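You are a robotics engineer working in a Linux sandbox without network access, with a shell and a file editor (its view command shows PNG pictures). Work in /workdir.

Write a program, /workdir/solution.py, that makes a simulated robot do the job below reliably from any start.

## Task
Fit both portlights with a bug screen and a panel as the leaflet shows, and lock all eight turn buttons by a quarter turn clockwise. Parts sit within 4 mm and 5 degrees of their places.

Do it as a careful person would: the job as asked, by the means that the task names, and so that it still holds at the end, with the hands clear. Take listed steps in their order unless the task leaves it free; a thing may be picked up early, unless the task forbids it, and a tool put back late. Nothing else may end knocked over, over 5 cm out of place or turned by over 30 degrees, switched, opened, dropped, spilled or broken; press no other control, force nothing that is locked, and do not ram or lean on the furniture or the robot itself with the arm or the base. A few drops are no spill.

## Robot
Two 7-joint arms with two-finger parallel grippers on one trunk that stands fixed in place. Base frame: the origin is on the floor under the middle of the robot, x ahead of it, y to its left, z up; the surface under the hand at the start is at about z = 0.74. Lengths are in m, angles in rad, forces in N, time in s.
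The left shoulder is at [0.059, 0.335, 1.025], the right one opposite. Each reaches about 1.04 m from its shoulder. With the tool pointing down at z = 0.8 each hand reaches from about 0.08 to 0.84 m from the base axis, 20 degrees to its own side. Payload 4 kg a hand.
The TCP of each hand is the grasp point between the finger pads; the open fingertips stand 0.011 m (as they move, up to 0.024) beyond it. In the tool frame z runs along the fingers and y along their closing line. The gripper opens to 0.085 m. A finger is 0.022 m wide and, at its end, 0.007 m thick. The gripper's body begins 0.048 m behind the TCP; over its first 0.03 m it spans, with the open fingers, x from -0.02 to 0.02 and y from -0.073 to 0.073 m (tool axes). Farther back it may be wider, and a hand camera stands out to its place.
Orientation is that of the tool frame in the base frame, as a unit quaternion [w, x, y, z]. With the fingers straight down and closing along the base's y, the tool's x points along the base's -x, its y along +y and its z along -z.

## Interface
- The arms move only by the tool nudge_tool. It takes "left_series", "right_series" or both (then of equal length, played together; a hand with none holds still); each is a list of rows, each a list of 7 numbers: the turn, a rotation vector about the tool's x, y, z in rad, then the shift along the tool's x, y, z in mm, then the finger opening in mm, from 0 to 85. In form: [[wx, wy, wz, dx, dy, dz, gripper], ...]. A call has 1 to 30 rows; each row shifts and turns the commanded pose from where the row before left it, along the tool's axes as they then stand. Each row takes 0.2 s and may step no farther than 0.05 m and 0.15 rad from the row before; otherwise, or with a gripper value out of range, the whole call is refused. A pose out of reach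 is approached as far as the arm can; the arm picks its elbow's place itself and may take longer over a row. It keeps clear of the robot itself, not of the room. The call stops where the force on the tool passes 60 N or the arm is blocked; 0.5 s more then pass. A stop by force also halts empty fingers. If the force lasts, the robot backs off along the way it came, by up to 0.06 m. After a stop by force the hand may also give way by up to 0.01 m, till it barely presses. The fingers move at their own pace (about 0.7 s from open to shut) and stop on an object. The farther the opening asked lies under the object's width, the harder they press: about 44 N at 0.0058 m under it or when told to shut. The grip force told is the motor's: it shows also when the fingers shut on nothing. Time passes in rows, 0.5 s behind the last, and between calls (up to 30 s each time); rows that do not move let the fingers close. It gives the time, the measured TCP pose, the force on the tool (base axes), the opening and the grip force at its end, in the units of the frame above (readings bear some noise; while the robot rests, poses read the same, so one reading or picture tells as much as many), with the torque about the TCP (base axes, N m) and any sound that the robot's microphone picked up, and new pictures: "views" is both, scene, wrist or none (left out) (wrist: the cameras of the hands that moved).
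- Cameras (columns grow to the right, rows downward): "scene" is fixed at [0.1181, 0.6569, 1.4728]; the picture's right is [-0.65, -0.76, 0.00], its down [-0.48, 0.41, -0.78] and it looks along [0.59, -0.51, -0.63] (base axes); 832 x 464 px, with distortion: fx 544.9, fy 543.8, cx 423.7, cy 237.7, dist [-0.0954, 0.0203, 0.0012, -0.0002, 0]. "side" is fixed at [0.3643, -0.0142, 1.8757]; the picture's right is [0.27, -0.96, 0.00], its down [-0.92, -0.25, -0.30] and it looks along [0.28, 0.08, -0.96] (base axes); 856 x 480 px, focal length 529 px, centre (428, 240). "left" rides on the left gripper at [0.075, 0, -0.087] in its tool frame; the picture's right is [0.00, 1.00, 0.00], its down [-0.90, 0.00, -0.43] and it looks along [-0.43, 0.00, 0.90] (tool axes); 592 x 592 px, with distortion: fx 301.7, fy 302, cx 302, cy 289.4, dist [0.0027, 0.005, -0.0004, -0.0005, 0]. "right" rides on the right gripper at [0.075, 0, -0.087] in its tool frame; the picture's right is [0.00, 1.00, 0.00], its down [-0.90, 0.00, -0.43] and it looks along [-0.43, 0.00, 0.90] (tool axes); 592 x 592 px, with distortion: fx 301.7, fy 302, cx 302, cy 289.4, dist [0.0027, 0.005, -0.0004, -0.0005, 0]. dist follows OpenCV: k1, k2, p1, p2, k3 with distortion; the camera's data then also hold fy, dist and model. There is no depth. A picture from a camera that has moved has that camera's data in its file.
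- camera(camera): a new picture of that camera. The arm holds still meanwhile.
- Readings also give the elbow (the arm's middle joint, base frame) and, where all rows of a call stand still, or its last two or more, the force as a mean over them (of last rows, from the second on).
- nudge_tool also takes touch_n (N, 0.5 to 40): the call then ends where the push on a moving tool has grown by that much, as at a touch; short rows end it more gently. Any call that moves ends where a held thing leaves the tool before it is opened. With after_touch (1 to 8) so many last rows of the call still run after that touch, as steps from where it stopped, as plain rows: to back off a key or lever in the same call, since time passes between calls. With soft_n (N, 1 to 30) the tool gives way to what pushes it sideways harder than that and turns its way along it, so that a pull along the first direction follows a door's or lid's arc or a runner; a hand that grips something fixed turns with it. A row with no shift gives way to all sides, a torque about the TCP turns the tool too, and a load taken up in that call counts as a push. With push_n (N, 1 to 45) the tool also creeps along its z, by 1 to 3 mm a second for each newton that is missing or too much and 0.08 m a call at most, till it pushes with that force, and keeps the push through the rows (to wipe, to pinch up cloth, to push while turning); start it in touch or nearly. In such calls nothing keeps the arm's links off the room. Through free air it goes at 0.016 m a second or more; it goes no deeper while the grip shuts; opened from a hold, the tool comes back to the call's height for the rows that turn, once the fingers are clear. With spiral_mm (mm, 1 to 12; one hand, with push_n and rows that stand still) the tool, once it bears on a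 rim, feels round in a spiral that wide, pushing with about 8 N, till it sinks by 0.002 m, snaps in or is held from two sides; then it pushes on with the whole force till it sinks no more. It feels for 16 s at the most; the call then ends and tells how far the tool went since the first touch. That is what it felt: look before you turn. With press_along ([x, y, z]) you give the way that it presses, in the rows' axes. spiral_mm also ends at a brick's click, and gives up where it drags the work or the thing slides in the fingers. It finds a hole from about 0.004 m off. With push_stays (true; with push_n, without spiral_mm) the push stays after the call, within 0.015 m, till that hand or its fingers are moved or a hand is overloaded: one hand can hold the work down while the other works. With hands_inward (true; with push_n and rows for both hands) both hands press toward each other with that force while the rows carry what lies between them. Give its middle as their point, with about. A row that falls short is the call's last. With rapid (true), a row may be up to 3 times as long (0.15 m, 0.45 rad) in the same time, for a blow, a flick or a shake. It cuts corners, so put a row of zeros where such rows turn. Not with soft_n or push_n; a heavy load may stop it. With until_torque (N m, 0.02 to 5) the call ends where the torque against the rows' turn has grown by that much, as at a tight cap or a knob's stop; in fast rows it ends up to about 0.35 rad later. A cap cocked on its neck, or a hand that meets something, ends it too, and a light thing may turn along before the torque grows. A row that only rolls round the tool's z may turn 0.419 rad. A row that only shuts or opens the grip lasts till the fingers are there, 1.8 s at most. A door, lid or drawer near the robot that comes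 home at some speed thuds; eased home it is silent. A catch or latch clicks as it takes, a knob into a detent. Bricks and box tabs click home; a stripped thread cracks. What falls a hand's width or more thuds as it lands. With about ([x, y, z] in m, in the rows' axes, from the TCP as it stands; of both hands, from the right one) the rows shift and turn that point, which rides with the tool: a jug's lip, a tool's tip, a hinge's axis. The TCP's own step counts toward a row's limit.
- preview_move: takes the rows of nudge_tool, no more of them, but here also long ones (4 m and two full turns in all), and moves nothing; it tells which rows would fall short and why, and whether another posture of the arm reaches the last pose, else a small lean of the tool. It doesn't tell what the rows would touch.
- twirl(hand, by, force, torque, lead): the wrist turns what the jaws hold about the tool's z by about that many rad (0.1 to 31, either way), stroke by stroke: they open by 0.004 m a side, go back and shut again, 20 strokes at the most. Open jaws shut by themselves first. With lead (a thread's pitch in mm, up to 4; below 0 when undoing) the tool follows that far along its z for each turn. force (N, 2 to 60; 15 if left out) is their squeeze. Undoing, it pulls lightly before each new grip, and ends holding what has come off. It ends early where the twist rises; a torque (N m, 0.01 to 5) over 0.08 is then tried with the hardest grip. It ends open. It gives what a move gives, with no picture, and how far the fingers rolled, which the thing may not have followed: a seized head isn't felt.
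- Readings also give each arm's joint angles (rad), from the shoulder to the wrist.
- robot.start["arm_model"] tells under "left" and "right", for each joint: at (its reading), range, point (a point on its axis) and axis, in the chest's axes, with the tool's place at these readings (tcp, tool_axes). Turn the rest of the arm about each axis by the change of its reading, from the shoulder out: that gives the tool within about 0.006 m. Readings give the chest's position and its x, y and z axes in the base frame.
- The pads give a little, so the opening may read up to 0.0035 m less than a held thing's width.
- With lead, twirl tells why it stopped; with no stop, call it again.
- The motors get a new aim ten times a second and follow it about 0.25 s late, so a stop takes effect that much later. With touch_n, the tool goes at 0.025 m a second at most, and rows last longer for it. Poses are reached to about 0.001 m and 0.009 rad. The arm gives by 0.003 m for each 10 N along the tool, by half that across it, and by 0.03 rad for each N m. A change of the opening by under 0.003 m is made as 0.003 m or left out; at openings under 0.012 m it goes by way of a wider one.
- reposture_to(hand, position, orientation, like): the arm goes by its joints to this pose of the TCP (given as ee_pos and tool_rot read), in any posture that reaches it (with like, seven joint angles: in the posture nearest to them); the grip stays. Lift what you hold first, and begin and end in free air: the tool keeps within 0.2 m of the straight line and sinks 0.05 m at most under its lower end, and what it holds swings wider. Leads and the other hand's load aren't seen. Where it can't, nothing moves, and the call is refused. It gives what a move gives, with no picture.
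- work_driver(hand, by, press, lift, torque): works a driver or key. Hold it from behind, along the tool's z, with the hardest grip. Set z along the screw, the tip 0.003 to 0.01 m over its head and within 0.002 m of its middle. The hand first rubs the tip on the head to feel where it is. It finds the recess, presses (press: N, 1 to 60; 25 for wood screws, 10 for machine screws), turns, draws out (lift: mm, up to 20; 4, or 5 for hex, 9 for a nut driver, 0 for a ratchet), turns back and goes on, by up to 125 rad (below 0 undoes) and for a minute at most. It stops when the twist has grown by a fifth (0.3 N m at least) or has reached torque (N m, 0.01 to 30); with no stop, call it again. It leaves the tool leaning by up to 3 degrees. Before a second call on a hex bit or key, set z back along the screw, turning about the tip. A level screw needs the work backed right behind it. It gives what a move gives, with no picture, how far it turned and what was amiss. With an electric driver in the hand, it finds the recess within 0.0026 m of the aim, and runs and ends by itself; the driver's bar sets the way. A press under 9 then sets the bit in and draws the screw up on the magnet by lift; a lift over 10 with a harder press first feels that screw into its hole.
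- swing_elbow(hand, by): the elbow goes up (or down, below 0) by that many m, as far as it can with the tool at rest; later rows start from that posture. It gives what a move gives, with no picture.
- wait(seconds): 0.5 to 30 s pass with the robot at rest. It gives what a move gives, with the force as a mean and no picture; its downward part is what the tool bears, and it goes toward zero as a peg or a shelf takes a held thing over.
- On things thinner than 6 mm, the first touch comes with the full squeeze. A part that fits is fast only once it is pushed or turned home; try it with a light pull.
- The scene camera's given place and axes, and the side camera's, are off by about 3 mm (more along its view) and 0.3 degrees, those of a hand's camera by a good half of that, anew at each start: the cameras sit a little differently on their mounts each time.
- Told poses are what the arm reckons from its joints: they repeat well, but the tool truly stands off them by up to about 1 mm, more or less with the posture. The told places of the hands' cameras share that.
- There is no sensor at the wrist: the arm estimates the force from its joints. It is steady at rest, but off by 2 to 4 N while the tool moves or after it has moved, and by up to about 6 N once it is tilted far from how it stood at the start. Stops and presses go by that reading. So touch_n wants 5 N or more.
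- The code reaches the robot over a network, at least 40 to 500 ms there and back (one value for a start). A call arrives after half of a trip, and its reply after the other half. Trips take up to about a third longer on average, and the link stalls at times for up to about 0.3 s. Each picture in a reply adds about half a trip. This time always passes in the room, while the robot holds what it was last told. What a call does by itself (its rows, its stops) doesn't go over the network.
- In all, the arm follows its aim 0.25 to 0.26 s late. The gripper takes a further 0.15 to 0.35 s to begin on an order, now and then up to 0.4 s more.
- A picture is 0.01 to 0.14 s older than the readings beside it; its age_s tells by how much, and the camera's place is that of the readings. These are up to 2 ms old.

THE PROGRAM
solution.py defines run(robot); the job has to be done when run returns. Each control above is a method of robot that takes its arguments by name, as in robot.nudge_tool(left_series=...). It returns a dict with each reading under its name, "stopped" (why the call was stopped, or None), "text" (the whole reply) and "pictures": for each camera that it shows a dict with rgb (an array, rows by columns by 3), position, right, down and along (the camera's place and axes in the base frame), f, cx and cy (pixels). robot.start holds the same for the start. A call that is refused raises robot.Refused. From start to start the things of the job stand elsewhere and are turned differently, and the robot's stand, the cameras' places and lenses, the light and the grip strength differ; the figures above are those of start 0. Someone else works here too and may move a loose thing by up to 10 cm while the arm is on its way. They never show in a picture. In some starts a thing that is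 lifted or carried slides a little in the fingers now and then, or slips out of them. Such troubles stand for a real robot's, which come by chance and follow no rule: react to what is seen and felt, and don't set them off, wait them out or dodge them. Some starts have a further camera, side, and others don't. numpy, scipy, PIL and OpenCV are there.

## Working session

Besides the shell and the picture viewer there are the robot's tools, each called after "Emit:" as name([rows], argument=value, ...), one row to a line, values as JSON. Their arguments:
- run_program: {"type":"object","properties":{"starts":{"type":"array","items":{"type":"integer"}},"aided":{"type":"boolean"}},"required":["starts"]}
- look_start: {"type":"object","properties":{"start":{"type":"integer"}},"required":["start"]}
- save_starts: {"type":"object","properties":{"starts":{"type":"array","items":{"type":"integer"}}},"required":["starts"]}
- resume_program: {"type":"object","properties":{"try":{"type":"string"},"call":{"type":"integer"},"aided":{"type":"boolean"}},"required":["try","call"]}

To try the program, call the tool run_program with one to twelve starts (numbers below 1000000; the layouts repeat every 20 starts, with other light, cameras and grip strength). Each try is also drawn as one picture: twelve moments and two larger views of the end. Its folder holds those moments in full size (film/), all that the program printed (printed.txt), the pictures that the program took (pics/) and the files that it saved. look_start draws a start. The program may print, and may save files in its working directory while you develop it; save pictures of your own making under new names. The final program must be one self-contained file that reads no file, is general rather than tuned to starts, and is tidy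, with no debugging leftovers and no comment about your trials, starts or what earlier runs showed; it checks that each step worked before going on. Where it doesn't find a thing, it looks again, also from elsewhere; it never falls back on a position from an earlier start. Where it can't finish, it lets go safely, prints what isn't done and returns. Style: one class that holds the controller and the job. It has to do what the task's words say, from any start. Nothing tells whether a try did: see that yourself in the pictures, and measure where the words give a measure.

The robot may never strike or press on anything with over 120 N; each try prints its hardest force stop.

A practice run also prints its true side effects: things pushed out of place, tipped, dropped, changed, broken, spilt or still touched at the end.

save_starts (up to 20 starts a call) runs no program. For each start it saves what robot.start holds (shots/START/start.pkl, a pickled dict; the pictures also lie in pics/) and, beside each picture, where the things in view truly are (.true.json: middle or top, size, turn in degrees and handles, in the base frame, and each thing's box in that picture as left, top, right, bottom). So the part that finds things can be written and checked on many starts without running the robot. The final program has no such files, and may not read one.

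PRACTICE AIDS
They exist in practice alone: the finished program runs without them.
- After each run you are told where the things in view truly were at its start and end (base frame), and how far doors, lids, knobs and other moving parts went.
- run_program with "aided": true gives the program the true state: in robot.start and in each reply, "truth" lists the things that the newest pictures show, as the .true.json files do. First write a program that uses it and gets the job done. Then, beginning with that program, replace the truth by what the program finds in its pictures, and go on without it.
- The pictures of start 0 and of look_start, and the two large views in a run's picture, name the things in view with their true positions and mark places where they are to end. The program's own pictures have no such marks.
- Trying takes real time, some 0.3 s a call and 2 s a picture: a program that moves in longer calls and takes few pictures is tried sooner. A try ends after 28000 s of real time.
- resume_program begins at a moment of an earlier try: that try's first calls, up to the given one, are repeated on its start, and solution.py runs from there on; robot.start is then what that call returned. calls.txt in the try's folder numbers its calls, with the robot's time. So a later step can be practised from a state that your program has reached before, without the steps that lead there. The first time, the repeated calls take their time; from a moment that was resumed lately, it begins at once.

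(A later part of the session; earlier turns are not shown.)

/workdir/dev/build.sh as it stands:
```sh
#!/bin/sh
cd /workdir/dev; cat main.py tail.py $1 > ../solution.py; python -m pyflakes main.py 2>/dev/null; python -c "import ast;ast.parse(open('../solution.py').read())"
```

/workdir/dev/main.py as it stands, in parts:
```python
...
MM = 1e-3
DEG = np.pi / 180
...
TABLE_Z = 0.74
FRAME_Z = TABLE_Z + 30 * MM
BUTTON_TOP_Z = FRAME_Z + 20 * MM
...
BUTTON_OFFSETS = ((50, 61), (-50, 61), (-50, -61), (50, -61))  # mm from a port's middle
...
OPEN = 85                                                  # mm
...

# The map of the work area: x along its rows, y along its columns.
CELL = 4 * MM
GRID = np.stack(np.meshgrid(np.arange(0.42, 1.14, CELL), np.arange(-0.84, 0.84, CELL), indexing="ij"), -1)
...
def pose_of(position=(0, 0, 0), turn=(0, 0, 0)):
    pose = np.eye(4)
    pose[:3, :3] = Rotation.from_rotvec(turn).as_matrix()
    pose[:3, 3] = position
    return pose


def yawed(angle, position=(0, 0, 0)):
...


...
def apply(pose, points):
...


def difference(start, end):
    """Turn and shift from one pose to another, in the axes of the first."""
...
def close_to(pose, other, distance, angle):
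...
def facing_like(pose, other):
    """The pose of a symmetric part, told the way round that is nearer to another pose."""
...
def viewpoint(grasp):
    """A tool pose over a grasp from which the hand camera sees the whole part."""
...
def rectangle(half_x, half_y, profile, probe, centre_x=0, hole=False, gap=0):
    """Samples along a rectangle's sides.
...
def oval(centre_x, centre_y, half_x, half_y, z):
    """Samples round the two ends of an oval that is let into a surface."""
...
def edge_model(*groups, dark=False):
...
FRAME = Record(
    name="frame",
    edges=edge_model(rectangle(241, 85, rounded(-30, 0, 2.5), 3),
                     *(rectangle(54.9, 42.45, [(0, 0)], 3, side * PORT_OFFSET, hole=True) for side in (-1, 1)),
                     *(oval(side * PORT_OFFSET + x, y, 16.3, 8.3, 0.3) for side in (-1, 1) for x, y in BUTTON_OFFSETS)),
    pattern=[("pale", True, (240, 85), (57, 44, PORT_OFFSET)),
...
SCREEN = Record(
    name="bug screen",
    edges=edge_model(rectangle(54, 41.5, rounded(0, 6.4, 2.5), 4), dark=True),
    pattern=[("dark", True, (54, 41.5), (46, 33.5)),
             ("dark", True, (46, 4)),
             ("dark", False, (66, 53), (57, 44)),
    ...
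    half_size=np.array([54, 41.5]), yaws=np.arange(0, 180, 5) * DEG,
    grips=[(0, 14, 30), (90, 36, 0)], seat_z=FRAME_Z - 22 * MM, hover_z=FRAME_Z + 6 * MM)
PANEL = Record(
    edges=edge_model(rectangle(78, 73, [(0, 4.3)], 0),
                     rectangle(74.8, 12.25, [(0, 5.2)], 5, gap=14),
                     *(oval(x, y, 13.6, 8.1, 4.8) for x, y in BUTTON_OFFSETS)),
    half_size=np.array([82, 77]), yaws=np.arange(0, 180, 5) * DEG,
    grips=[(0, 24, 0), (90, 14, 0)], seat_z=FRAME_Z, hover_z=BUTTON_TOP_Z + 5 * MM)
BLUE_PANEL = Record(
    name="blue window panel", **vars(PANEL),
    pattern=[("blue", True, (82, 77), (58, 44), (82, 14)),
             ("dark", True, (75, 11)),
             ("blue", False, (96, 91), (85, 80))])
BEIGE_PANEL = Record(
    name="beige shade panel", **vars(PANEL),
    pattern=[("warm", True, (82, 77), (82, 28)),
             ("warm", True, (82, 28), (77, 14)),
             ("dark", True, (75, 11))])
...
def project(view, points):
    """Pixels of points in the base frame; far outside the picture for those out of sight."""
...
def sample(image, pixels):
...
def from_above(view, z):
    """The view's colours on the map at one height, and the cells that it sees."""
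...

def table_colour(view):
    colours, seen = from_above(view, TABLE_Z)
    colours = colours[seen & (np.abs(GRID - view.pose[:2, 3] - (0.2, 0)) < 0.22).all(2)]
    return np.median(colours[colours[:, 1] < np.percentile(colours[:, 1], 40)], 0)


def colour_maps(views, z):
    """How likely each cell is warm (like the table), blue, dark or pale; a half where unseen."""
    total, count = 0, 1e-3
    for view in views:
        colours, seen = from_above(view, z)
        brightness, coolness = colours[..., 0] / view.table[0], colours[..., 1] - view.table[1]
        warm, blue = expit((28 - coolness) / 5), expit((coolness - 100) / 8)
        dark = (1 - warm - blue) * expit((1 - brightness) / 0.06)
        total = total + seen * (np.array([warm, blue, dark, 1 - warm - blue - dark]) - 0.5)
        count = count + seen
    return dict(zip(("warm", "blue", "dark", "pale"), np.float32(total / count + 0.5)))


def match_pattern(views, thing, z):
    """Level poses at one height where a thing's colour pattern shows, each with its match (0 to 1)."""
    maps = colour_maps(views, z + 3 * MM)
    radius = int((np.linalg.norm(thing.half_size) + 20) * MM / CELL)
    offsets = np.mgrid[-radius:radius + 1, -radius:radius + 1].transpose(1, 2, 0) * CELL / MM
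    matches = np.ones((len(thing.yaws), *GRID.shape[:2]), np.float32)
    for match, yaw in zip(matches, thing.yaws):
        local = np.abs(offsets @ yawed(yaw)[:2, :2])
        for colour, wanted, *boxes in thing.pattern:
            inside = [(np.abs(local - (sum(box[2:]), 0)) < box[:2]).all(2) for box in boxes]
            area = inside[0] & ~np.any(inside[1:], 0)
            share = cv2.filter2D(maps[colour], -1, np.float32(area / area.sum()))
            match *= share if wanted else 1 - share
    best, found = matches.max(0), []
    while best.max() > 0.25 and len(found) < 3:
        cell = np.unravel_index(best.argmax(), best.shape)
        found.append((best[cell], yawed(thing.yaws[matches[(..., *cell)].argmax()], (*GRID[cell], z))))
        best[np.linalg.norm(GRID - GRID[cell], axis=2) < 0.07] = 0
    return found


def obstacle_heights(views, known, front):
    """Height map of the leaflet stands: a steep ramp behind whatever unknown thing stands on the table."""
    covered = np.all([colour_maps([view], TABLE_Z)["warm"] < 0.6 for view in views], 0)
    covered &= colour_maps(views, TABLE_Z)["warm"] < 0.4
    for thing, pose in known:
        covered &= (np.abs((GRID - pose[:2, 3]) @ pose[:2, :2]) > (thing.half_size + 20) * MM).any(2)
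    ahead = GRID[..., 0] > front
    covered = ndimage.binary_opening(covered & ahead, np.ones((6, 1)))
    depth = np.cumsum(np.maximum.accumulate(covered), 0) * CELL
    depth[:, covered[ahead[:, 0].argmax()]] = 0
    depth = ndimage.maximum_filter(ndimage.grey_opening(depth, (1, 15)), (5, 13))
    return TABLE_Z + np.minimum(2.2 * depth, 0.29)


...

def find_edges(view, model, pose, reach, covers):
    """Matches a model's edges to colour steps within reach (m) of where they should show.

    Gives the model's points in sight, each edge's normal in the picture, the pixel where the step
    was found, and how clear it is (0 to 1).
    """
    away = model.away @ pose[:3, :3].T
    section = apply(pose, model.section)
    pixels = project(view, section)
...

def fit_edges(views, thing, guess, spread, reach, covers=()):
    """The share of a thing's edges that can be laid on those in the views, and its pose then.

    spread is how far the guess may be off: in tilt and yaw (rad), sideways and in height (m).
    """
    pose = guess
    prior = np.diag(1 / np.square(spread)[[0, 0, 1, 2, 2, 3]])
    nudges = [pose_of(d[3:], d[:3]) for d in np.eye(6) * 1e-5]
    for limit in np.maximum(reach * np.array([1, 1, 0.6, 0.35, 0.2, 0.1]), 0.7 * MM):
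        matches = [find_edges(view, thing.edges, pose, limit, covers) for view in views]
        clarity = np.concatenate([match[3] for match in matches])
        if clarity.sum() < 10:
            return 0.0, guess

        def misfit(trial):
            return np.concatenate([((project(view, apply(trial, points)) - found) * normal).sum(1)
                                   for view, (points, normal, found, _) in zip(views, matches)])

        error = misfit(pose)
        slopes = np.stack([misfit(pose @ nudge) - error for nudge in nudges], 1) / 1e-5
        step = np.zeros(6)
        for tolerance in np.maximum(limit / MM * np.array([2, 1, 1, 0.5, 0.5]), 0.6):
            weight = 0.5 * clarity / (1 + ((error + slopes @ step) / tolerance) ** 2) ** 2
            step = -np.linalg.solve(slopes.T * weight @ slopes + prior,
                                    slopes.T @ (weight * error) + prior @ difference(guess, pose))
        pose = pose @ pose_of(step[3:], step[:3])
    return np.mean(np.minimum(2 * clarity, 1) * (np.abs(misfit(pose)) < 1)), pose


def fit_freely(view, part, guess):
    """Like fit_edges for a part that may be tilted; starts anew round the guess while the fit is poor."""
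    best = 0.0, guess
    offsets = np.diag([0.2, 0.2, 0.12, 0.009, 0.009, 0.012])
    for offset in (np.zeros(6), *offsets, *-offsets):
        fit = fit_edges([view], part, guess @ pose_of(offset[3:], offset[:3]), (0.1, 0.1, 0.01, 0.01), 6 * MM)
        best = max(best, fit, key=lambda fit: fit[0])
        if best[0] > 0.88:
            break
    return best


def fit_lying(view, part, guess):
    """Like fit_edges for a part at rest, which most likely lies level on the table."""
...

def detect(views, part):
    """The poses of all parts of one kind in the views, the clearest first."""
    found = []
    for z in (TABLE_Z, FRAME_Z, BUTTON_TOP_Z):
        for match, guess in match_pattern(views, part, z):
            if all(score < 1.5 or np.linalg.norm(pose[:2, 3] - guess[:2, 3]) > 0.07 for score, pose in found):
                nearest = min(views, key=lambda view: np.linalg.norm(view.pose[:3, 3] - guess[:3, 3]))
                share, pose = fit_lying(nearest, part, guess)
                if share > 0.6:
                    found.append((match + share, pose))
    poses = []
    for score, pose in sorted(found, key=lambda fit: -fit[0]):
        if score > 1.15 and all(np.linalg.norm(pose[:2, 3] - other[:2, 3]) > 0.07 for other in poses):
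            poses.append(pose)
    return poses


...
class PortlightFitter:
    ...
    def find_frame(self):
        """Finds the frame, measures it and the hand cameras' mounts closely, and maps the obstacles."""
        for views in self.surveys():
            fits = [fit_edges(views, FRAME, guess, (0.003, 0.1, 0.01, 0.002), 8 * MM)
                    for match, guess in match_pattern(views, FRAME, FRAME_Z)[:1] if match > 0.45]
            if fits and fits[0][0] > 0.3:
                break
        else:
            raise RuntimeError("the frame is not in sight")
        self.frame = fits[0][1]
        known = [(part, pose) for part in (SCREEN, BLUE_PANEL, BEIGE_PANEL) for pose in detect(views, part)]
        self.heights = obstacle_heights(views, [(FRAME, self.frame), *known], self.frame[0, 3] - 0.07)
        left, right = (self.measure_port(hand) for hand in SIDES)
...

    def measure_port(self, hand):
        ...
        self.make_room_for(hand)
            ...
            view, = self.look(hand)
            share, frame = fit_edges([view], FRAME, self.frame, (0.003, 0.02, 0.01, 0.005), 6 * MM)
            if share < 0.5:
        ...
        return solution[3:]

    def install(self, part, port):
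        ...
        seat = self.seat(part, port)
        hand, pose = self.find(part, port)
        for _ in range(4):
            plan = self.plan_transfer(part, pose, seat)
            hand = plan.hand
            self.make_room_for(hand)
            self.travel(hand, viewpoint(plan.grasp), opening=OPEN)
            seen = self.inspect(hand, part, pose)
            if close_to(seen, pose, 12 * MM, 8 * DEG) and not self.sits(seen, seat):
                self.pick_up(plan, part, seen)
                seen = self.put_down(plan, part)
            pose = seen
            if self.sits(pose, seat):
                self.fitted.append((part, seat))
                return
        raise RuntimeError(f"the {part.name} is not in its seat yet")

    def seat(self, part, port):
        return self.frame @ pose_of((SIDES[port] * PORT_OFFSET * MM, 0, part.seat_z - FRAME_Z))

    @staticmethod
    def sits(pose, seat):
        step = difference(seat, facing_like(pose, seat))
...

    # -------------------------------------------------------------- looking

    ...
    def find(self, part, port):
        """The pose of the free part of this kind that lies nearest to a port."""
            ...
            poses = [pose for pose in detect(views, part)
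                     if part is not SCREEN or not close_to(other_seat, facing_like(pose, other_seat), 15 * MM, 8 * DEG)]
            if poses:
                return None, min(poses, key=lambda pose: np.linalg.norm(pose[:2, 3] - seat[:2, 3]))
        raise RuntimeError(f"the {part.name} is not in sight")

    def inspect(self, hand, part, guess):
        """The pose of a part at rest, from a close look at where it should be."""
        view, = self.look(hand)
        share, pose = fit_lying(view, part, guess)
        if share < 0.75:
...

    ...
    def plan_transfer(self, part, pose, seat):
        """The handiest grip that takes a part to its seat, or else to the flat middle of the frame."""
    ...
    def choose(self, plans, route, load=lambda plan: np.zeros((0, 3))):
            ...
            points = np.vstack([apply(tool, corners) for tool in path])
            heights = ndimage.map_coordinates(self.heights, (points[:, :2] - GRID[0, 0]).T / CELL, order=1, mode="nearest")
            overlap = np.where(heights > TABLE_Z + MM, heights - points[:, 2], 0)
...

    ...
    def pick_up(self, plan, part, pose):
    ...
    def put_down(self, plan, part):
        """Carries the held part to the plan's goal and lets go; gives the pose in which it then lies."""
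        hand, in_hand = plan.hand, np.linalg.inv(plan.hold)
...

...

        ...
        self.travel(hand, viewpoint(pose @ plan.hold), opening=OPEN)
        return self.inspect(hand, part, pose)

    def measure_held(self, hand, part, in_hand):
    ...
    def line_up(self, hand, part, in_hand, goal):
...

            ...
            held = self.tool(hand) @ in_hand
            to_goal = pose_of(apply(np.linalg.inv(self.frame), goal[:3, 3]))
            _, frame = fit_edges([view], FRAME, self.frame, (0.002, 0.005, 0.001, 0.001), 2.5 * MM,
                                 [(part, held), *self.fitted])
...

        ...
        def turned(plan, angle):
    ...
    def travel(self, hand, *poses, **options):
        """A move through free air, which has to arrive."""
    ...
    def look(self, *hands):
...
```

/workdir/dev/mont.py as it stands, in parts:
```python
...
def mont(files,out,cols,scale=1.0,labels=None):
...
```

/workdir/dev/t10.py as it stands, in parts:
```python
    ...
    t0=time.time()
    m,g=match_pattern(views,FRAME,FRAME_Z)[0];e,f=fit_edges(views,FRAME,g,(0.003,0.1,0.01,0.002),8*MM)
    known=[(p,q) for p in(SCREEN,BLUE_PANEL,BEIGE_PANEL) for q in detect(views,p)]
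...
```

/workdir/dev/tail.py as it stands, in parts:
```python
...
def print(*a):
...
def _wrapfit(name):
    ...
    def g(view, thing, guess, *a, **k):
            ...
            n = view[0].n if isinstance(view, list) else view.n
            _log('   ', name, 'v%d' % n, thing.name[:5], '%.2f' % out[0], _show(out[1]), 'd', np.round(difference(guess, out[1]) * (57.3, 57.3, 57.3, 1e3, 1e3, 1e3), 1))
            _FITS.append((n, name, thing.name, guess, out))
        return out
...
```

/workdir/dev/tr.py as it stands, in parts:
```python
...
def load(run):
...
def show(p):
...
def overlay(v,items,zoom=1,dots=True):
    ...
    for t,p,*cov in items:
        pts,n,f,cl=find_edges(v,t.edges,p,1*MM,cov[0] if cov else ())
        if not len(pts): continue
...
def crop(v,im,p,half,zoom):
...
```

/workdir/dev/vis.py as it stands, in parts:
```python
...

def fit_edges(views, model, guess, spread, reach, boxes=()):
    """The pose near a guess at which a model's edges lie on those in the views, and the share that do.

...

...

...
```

View /workdir/dev/m1.png

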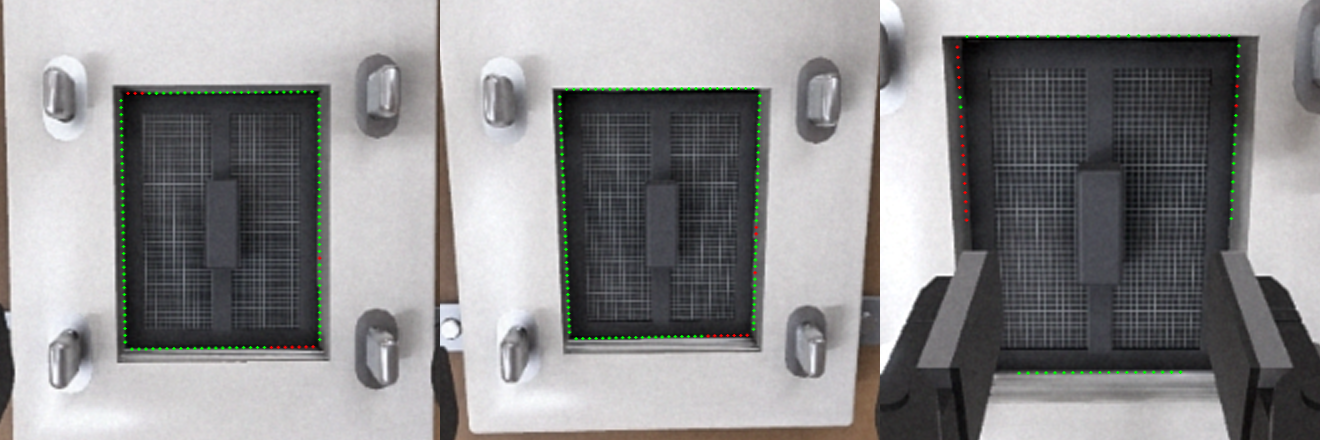

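```bash
cd /workdir/dev; python - <<'E'
s=open('main.py').read()
s=s.replace('''    grips=[(0, 14, 30), (90, 36, 0)], seat_z=FRAME_Z - 22 * MM, hover_z=FRAME_Z + 6 * MM)''','''    seated_edges=edge_model(rectangle(54.9, 42.4, [(0, 5.5)], 4), dark=True),
    grips=[(0, 14, 30), (90, 36, 0)], seat_z=FRAME_Z - 23.5 * MM, hover_z=FRAME_Z + 6 * MM)''')
s=s.replace('''PANEL = Record(
    edges=edge_model(rectangle(78, 73, [(0, 4.3)], 0),
                     rectangle(74.8, 12.25, [(0, 5.2)], 5, gap=14),
                     *(oval(x, y, 13.6, 8.1, 4.8) for x, y in BUTTON_OFFSETS)),
''','''STITCHES_AND_STRAP = rectangle(78, 73, [(0, 4.3)], 0), rectangle(74.8, 12.25, [(0, 5.2)], 5, gap=14)
PANEL = Record(
    edges=edge_model(*STITCHES_AND_STRAP, *(oval(x, y, 13.6, 8.1, 4.8) for x, y in BUTTON_OFFSETS)),
    seated_edges=edge_model(*STITCHES_AND_STRAP),
''')
s=s.replace("def fit_edges(views, thing, guess","def fit_edges(views, model, guess").replace("find_edges(view, thing.edges, pose","find_edges(view, model, pose").replace("The share of a thing's edges","The share of a model's edges")
s=s.replace("fit_edges([view], part,","fit_edges([view], part.edges,").replace("fit_edges(views, FRAME,","fit_edges(views, FRAME.edges,").replace("fit_edges([view], FRAME,","fit_edges([view], FRAME.edges,")
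s=s.replace('''def detect(views, part):''','''def is_seated(view, part, seat):
    """Whether the view shows the part down in its seat, with its dark handle in the middle."""
    share, pose = fit_edges([view], part.seated_edges, seat, (0.02, 0.02, 0.002, 0.002), 2.5 * MM)
    darkness = map_value(colour_maps([view], seat[2, 3] + 15 * MM)["dark"], seat[None, :3, 3])[0]
    return share > 0.65 and darkness > 0.5 and close_to(pose, seat, 4 * MM, 3 * DEG)


def detect(views, part):''')
s=s.replace('''def table_colour(view):''','''def map_value(values, points):
    return ndimage.map_coordinates(values, (points[:, :2] - GRID[0, 0]).T / CELL, order=1, mode="nearest")


def table_colour(view):''')
s=s.replace('''ndimage.map_coordinates(self.heights, (points[:, :2] - GRID[0, 0]).T / CELL, order=1, mode="nearest")''','map_value(self.heights, points)')
a=s.index("        hand, pose = self.find(part, port)");b=s.index("    def seat(self")
s=s[:a]+'''        pose = self.find(part, port)
        for _ in range(4):
            plan = self.plan_transfer(part, pose, seat)
            self.travel(plan.hand, viewpoint(plan.grasp), opening=OPEN)
            seen = self.inspect(plan.hand, part, pose, seat)
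            if seen is not seat and close_to(seen, pose, 12 * MM, 8 * DEG):
                self.pick_up(plan, part, seen)
                seen = self.inspect(plan.hand, part, self.put_down(plan, part), seat)
            if seen is seat:
                self.fitted.append((part, seat))
                return
            pose = seen
        raise RuntimeError(f"the {part.name} is not in its seat yet")

'''+s[b:]
a=s.index("    @staticmethod\n    def sits");b=s.index("    # -------------------------------------------------------------- looking")
s=s[:a]+s[b:]
s=s.replace("return None, min(poses","return min(poses")
s=s.replace("not close_to(other_seat, facing_like(pose, other_seat), 15 * MM, 8 * DEG)]","np.linalg.norm(pose[:2, 3] - other_seat[:2, 3]) > 10 * MM]")
s=s.replace('''    def inspect(self, hand, part, guess):
        """The pose of a part at rest, from a close look at where it should be."""
        view, = self.look(hand)
''','''    def inspect(self, hand, part, guess, seat):
        """The pose of a part at rest, from a close look at where it should be; the seat if it is in it."""
        view, = self.look(hand)
        if np.linalg.norm(guess[:2, 3] - seat[:2, 3]) < 15 * MM and is_seated(view, part, seat):
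            return seat
''')
s=s.replace("        return self.inspect(hand, part, pose)\n","        return pose\n").replace("gives the pose in which it then lies","gives the pose in which it was left")
s=s.replace("            to_goal = pose_of(apply(np.linalg.inv(self.frame), goal[:3, 3]))\n","")
open('main.py','w').write(s)
s=open('tail.py').read()
s=s.replace("thing.name[:5], '%.2f'","getattr(thing, 'name', 'edges')[:5], '%.2f'").replace("(n, name, thing.name, guess, out)","(n, name, getattr(thing, 'name', None) or next(t.name + x for t in (FRAME, SCREEN, BLUE_PANEL) for x in ('', 'seated_') if getattr(t, x + 'edges', 0) is thing), guess, out)")
open('tail.py','w').write(s)
s=open('tr.py').read()
s=s.replace("find_edges(v,t.edges,p","find_edges(v,getattr(t,'edges',t),p")
open('tr.py','w').write(s)
E
./build.sh
```

```text
(no output)
```

Emit:
run_program(starts=[1])

```text
start 1: the program ran to its end; ended at 456 s after 205 calls; force stops 0; side effects: none; picture: runs/008_start1/film.png
truly, at the start (base frame, m): bug screen middle [0.825, 0.335, 0.75], turned -137.0 degrees; blue window panel middle [0.639, -0.423, 0.753], turned -97.0 degrees; bug screen middle [0.866, -0.327, 0.75], turned -134.0 degrees; beige shade panel middle [0.617, 0.334, 0.753], turned -83.0 degrees; first portlight turn button middle [0.599, 0.17, 0.782], turned to 0.0 degrees (shut 0.0, open 90.0); second portlight turn button middle [0.599, 0.07, 0.782], turned to 0.0 degrees (shut 0.0, open 90.0); fifth portlight turn button middle [0.599, -0.13, 0.782], turned to 0.0 degrees (shut 0.0, open 90.0); sixth portlight turn button middle [0.599, -0.23, 0.782], turned to 0.0 degrees (shut 0.0, open 90.0); third portlight turn button middle [0.721, 0.17, 0.782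], turned to 0.0 degrees (shut 0.0, open 90.0); fourth portlight turn button middle [0.721, 0.07, 0.782], turned to 0.0 degrees (shut 0.0, open 90.0); seventh portlight turn button middle [0.721, -0.13, 0.782], turned to 0.0 degrees (shut 0.0, open 90.0); eighth portlight turn button middle [0.721, -0.23, 0.782], turned to 0.0 degrees (shut 0.0, open 90.0)
truly, at the end (base frame, m): bug screen middle [0.66, 0.12, 0.757], turned 90.0 degrees; blue window panel middle [0.66, 0.12, 0.783], turned -90.0 degrees; bug screen middle [0.661, -0.18, 0.757], turned -90.0 degrees; beige shade panel middle [0.661, -0.181, 0.783], turned -90.0 degrees; sixth portlight turn button middle [0.599, -0.23, 0.782], turned to 90.0 degrees (shut 0.0, open 90.0); white kit box left lid wing middle [0.607, -0.778, 0.741], turned to 0.0 degrees (shut 90.0, open 0.0)
truly, parts that move: first portlight turn button turns from 0 (shut) to 90 (open) degrees: 0 at the start, 0 to 90 on the way, 90 at the end; second portlight turn button turns from 0 (shut) to 90 (open) degrees: 0 at the start, 0 to 90 on the way, 90 at the end; fifth portlight turn button turns from 0 (shut) to 90 (open) degrees: 0 at the start, 0 to 90 on the way, 90 at the end; sixth portlight turn button turns from 0 (shut) to 90 (open) degrees: 0 at the start, 0 to 90 on the way, 90 at the end; third portlight turn button turns from 0 (shut) to 90 (open) degrees: 0 at the start, 0 to 90 on the way, 90 at the end; fourth portlight turn button turns from 0 (shut) to 90 (open) degrees: 0 at the start, 0 to 90 on the way, 90 at the end; seventh portlight turn button turns from 0 (shut) to 90 (open) degrees: 0 at the start, 0 to 90 on the way, 90 at the end; eighth portlight turn button turns from 0 (shut) to 90 (open) degrees: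 0 at the start, 0 to 90 on the way, 90 at the end
Could not fit the right bug screen this time: the bug screen is not in its seat yet.
Could not fit the right bug screen this time: the fingers did not shut on the handle.
All done.
```

```bash
cd /workdir; awk '/attempt.*right bug/{f=1} f' runs/008_start1/log.txt | grep -v "preview every" | head -48 | sed 's/ q \[.*\]//' | cut -c1-150; cd dev; python - <<'E'
from tr import *
T=load('008_start1');ims=[]
seat=T['frame']@pose_of((-0.15,0,-0.0235))
F=[f for f in T['fits'] if 'seated' in f[2] and f[4][1][1,3]<0 and 'bug' in f[2]]
for f in F[:2]+F[-1:]:
    v=view(T,f[0]);ims.append(crop(v,overlay(v,[(SCREEN.seated_edges,f[4][1])],2),seat[:3,3],200,2));print(f[0],f[4][0])
mont(ims,'m1.png',3,1)
E
```

```text
attempt t=117 ['fit the right bug screen', 'bug screen', 'right']
  send l 18  t=122 (540.5 329.3 1080.8 | 179.7 -34.4 0.4) F [-0.5, -0.5, 2.1] w 0.0852  
  send r 7  t=124 (541.3 -331.3 1080.0 | 179.9 -34.6 -0.2) F [0.4, -0.1, -0.3] w 0.0852  
    detect v19 bug screen ['(868.3 -329.8 739.4 | 0.1 0.1 46.0)', '(658.2 120.0 767.9 | -1.6 0.1 90.0)', '(661.9 -421.0 775.3 | 2.8 -1.4 82.7)']
  send l 7  t=131 (450.1 531.0 1080.1 | 179.8 -23.0 25.6) F [-0.4, 0.8, 0.1] w 0.0852  
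  PLAN right cost 0.3 lean 0.20 heading 83 14 (660.8 -181.1 746.5 | 0.0 0.0 90.2) slew 0
  send r 17  t=135 (663.5 -432.0 926.1 | -176.9 -12.9 82.0) F [-1.7, -0.2, -1.1] w 0.0852  
    fit_lying v21 bug s 0.75 (671.7 -425.4 761.4 | 0.0 -1.9 82.4) d [ -2.7  -0.4  -0.3  -3.5 -11.  -13.2]
    detect v21 bug screen ['(868.4 -329.7 738.9 | 0.0 0.0 46.3)', '(641.2 -421.5 755.0 | -7.1 0.5 82.4)', '(497.6 -288.1 785.6 | -2.6 -2.2 88.4)']
  PLAN right cost 0.3 lean 0.20 heading 82 14 (660.8 -181.1 746.5 | 0.0 0.0 90.2) slew 0
  send r 2  t=140 (632.4 -430.2 907.7 | 172.7 -10.5 84.1) F [0.6, 1.0, -1.7] w 0.0852  
    fit_lying v22 bug s 0.80 (639.3 -421.0 753.6 | 7.6 -0.5 82.4) d [14.7 -1.  -0.   0.3  2.1 -1.1]
  PLAN right cost 0.3 lean 0.20 heading 82 14 (660.8 -181.1 746.5 | 0.0 0.0 90.2) slew 0
  send r 3  t=143 (645.7 -432.2 905.2 | -172.4 -11.9 80.8) F [0.6, 0.3, -0.1] w 0.0852  
    fit_lying v23 bug s 0.80 (640.6 -421.3 753.2 | -7.6 -0.1 82.3) d [-15.2   0.3  -0.   -0.2  -1.4  -0.2]
  PLAN right cost 0.3 lean 0.20 heading 82 14 (660.8 -181.1 746.5 | 0.0 0.0 90.2) slew 0
  send r 3  t=146 (631.7 -430.0 905.8 | 172.6 -11.6 83.7) F [0.4, 1.6, -0.6] w 0.0852  
    fit_lying v24 bug s 0.80 (639.0 -421.3 753.2 | 7.2 -0.4 82.4) d [14.8 -0.3  0.1 -0.2  1.6  0.2]
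PRINT Could not fit the right bug screen this time: the bug screen is not in its seat yet.
let_go t=147 ['left']
let_go t=147 ['right']
attempt t=147 ['fit the right bug screen', 'bug screen', 'right']
  send l 7  t=149 (540.0 330.0 1080.0 | 180.0 -34.2 0.0) F [0.8, -1.0, 2.3] w 0.0852  
  send r 18  t=154 (539.3 -329.7 1079.8 | 179.7 -34.6 0.2) F [-1.3, 0.7, -1.1] w 0.0852  
    detect v25 bug screen ['(868.2 -329.8 739.4 | 0.1 0.1 46.0)', '(657.9 120.5 768.7 | -1.6 -0.1 90.1)', '(633.4 -418.1 768.1 | 5.3 1.8 82.1)']
  send l 7  t=159 (449.2 531.0 1079.9 | 179.9 -23.1 25.8) F [0.5, -0.3, 0.6] w 0.0852  
  PLAN right cost 0.3 lean 0.20 heading 82 14 (660.8 -181.1 746.5 | 0.0 0.0 90.2) slew 0
  send r 17  t=163 (637.4 -426.2 919.2 | -174.4 -9.7 80.7) F [-0.8, 0.0, -0.4] w 0.0852  
    fit_lying v27 bug s 0.71 (639.9 -421.4 753.5 | 2.6 4.4 81.6) d [ -2.7   2.5  -0.7  -1.9  -8.2 -13.9]
    detect v27 bug screen ['(608.5 -433.7 760.2 | -0.5 -0.1 82.4)']
  PLAN right cost 0.3 lean 0.20 heading 82 14 (660.8 -181.1 746.5 | 0.0 0.0 90.2) slew 0
  send r 2  t=169 (606.5 -442.9 913.1 | 179.5 -11.5 82.7) F [-0.9, 1.4, -1.5] w 0.0852  
    fit_lying v28 bug s 0.77 (605.3 -434.9 760.6 | -0.2 0.1 82.4) d [ 0.3  0.2 -0.  -1.6  3.   0.4]
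pick_up t=170 ['bug screen']
  send r 3  t=172 (604.4 -438.5 823.5 | 179.6 -11.5 82.2) F [0.2, 1.1, -1.4] w 0.0444  
    fit_lying v29 bug s 0.66 (605.0 -437.7 754.5 | -2.7 1.5 82.7) d [-2.5  1.4  0.4 -2.9  0.  -6. ]
  send r 8 {'touch_n': 9} t=175 (605.3 -438.0 793.2 | 179.8 -11.1 82.4) F [0.2, 1.7, -0.8] w 0.0444  
  send r 2  t=177 (605.8 -438.3 793.5 | 179.7 -11.2 82.5) F [-0.2, 0.0, -1.3] w 0.0  
  send r 2  t=179 (605.8 -438.3 793.5 | 179.7 -11.2 82.5) F [-0.2, 0.0, -1.3] w 0.034  
PRINT Could not fit the right bug screen this time: the fingers did not shut on the handle.
let_go t=179 ['left']
let_go t=179 ['right']
  send r 6  t=180 (605.4 -438.7 879.9 | 179.8 -11.1 82.4) F [-0.5, 0.0, -2.8] w 0.034  
attempt t=180 ['fit the right bug screen', 'bug screen', 'right']
  send l 7  t=182 (540.9 330.2 1079.5 | -179.8 -34.4 0.2) F [1.6, 1.3, 0.5] w 0.0852  
  send r 19  t=187 (540.7 -330.2 1080.7 | -179.7 -34.2 -0.3) F [0.5, -1.1, -1.9] w 0.0852  
    detect v30 bug screen ['(868.3 -330.2 739.4 | 0.1 0.1 46.3)', '(658.5 119.1 766.3 | -1.5 0.9 90.0)']
  send l 7  t=192 (449.8 530.2 1080.0 | -180.0 -22.7 25.8) F [-1.4, 0.5, 1.5] w 0.0852  
38 0.984375
38 0.984375
```

View /workdir/dev/m1.png

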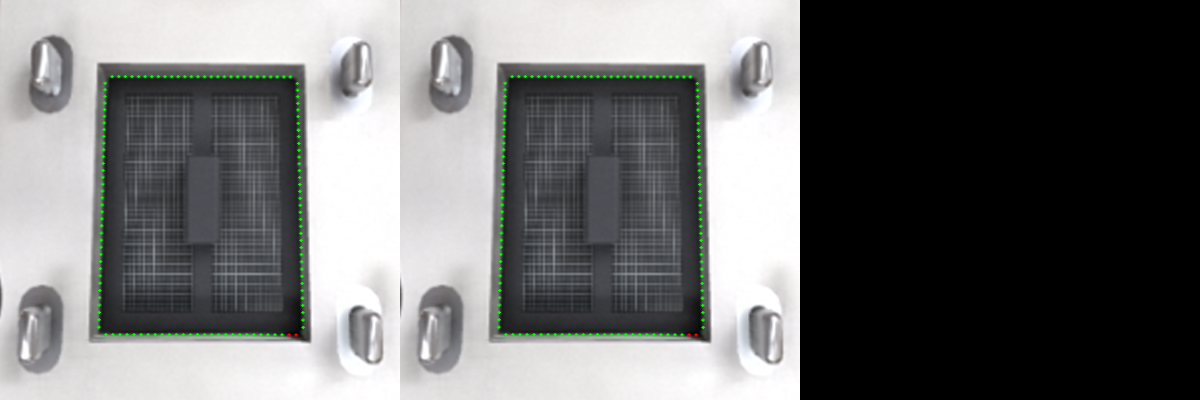

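```bash
cd /workdir/dev; python - <<'E'
s=open('main.py').read()
a=s.index("def colour_maps(");b=s.index("def obstacle_heights(")
s=s[:a]+'''def colour_classes(colours, table):
    """How likely each colour is warm (like the table's), blue, dark or pale."""
    coolness = colours[..., 1] - table[1]
    warm, blue = expit((28 - coolness) / 5), expit((coolness - 100) / 8)
    dark = (1 - warm - blue) * expit((1 - colours[..., 0] / table[0]) / 0.06)
    return np.array([warm, blue, dark, 1 - warm - blue - dark])


def colour_maps(views, z):
    """The colour classes on the map at one height; a half where no view sees it."""
    total, count = 0, 1e-3
    for view in views:
        colours, seen = from_above(view, z)
        total, count = total + seen * (colour_classes(colours, view.table) - 0.5), count + seen
    return np.float32(total / count + 0.5)


def lattice(thing, pitch):
    """A square grid of offsets (mm) that covers a thing's pattern however it is turned."""
    radius = int((np.linalg.norm(thing.half_size) + 20) / pitch)
    return np.mgrid[-radius:radius + 1, -radius:radius + 1].transpose(1, 2, 0) * pitch


def pattern_areas(thing, offsets):
    for colour, wanted, *boxes in thing.pattern:
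        inside = [(np.abs(np.abs(offsets) - (sum(box[2:]), 0)) < box[:2]).all(2) for box in boxes]
        yield colour, wanted, inside[0] & ~np.any(inside[1:], 0)


def search_pattern(views, thing, z):
    """Level poses at one height where a thing's colour pattern shows, each with its match (0 to 1)."""
    maps, offsets = colour_maps(views, z + 3 * MM), lattice(thing, CELL / MM)
    matches = np.ones((len(thing.yaws), *GRID.shape[:2]), np.float32)
    for match, yaw in zip(matches, thing.yaws):
        for colour, wanted, area in pattern_areas(thing, offsets @ yawed(yaw)[:2, :2]):
            share = cv2.filter2D(maps[colour], -1, np.float32(area / area.sum()))
            match *= share if wanted else 1 - share
    best, found = matches.max(0), []
    while best.max() > 0.2 and len(found) < 3:
        cell = np.unravel_index(best.argmax(), best.shape)
        found.append((best[cell], yawed(thing.yaws[matches[(..., *cell)].argmax()], (*GRID[cell], z))))
        best[np.linalg.norm(GRID - GRID[cell], axis=2) < 0.07] = 0
    return found


def pattern_shares(view, part, pose):
    """How well each area of a part's colour pattern is met at a pose (0 to 1)."""
    offsets = lattice(part, 1.5)
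    pixels = project(view, apply(pose, np.dstack([offsets, np.full(offsets.shape[:2], 5)]) * MM))
    classes, seen = colour_classes(sample(view.colour, pixels), view.table), sample(view.free, pixels) > 0.99
    return [((classes[colour][area & seen] if wanted else 1 - classes[colour][area & seen]).sum() + 0.5)
            / ((area & seen).sum() + 1) for colour, wanted, area in pattern_areas(part, offsets)]


'''+s[b:]
s=s.replace("match_pattern(","search_pattern(")
for n in("warm","blue","dark","pale"): s=s.replace('"%s"'%n,n.upper())
s=s.replace("# The map of the work area","WARM, BLUE, DARK, PALE = range(4)\n\n# The map of the work area")
open('main.py','w').write(s)
E
sed -i 's/match_pattern(/search_pattern(/; s/fit_edges(views,FRAME,/fit_edges(views,FRAME.edges,/; s/\[.warm.\]/[WARM]/' t10.py
cat > t11.py <<'E'
from tr import *
T=load('008_start1')
def cands(views,part):
    for z in (TABLE_Z,FRAME_Z,BUTTON_TOP_Z):
        for m,g in search_pattern(views,part,z):
            v=min(views,key=lambda v:np.linalg.norm(v.pose[:3,3]-g[:3,3]))
            s,p=fit_lying(v,part,g);sh=pattern_shares(v,part,p)
            if s>0.55: print('  %.2f %.2f %.2f'%(m,s,np.prod(sh)),np.array(sh),show(p))
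for ns in((19,20),(21,),(27,)):
    vs=[view(T,n) for n in ns]
    for v in vs: v.table=T['table']['left' if v.pose[1,3]>0.1 else 'right']
    print(ns);cands(vs,SCREEN)
for f in T['fits']:
    if 'seated' in f[2]:
        v=view(T,f[0]);part=SCREEN if 'bug' in f[2] else BLUE_PANEL if f[3][1,3]>0 else BEIGE_PANEL
        print(part.name,round(f[4][0],2),np.array(pattern_shares(v,part,f[4][1])),difference(f[3],f[4][1])*(57,57,57,1e3,1e3,1e3))
E
python t11.py
```

```text
(19, 20)
  0.90 1.00 0.90 [0.95 0.97 0.98 0.99] (868.3 -329.8 739.4 | 0.1 0.1 46.0)
  0.59 1.00 0.91 [0.94 0.97 1.   1.  ] (658.2 120.0 767.9 | -1.6 0.1 90.0)
  0.80 1.00 0.91 [0.94 0.97 1.   1.  ] (657.3 121.8 771.7 | -0.4 -0.9 90.0)
  0.66 0.99 0.90 [0.96 0.97 0.98 0.99] (864.1 -329.6 745.4 | 3.3 1.4 46.0)
  0.42 0.81 0.12 [0.57 0.8  0.61 0.45] (660.5 -437.8 772.1 | 1.3 2.1 81.7)
  0.48 0.78 0.87 [0.92 0.97 0.98 0.99] (849.4 -328.7 765.7 | 5.8 4.2 44.4)
  0.45 1.00 0.90 [0.93 0.97 1.   1.  ] (656.7 123.0 774.0 | 0.2 -1.5 90.0)
  0.43 0.81 0.42 [0.69 0.87 0.7  0.99] (661.9 -421.0 775.3 | 2.8 -1.4 82.7)
(21,)
  0.53 1.00 0.90 [0.96 0.96 0.99 0.99] (868.4 -329.7 738.9 | 0.0 0.0 46.3)
  0.38 0.81 0.01 [0.84 0.98 0.87 0.02] (641.2 -421.5 755.0 | -7.1 0.5 82.4)
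  0.36 1.00 0.90 [0.96 0.96 0.99 0.99] (868.6 -329.5 738.5 | 0.8 0.1 46.5)
  0.56 0.62 0.61 [0.83 0.98 0.83 0.9 ] (497.6 -288.1 785.6 | -2.6 -2.2 88.4)
  0.29 0.71 0.60 [0.64 0.95 0.99 0.99] (845.9 -336.3 790.7 | 0.4 -1.0 46.6)
(27,)
  0.40 0.77 0.11 [0.55 0.79 0.6  0.43] (608.5 -433.7 760.2 | -0.5 -0.1 82.4)
  0.21 1.00 0.90 [0.96 0.96 0.99 0.99] (852.1 -333.0 769.9 | -0.2 0.2 46.4)
  0.46 0.57 0.42 [0.85 0.98 0.72 0.69] (492.7 -282.9 785.7 | 3.4 2.2 91.0)
bug screen 0.7 [0.99 0.98 0.92 1.  ] [-0.03 -0.03 -0.3   0.97 -0.67  0.2 ]
bug screen 0.98 [0.99 0.98 0.84 0.91] [-0.08  0.02 -0.26 -0.25 -0.05 -2.41]
blue window panel 1.0 [0.74 0.99 1.  ] [ 0.04 -0.22 -0.04  0.76 -1.54  0.54]
beige shade panel 1.0 [0.88 0.98 0.99] [ 0.1  -0.17 -0.1   0.28  0.62  0.12]
```

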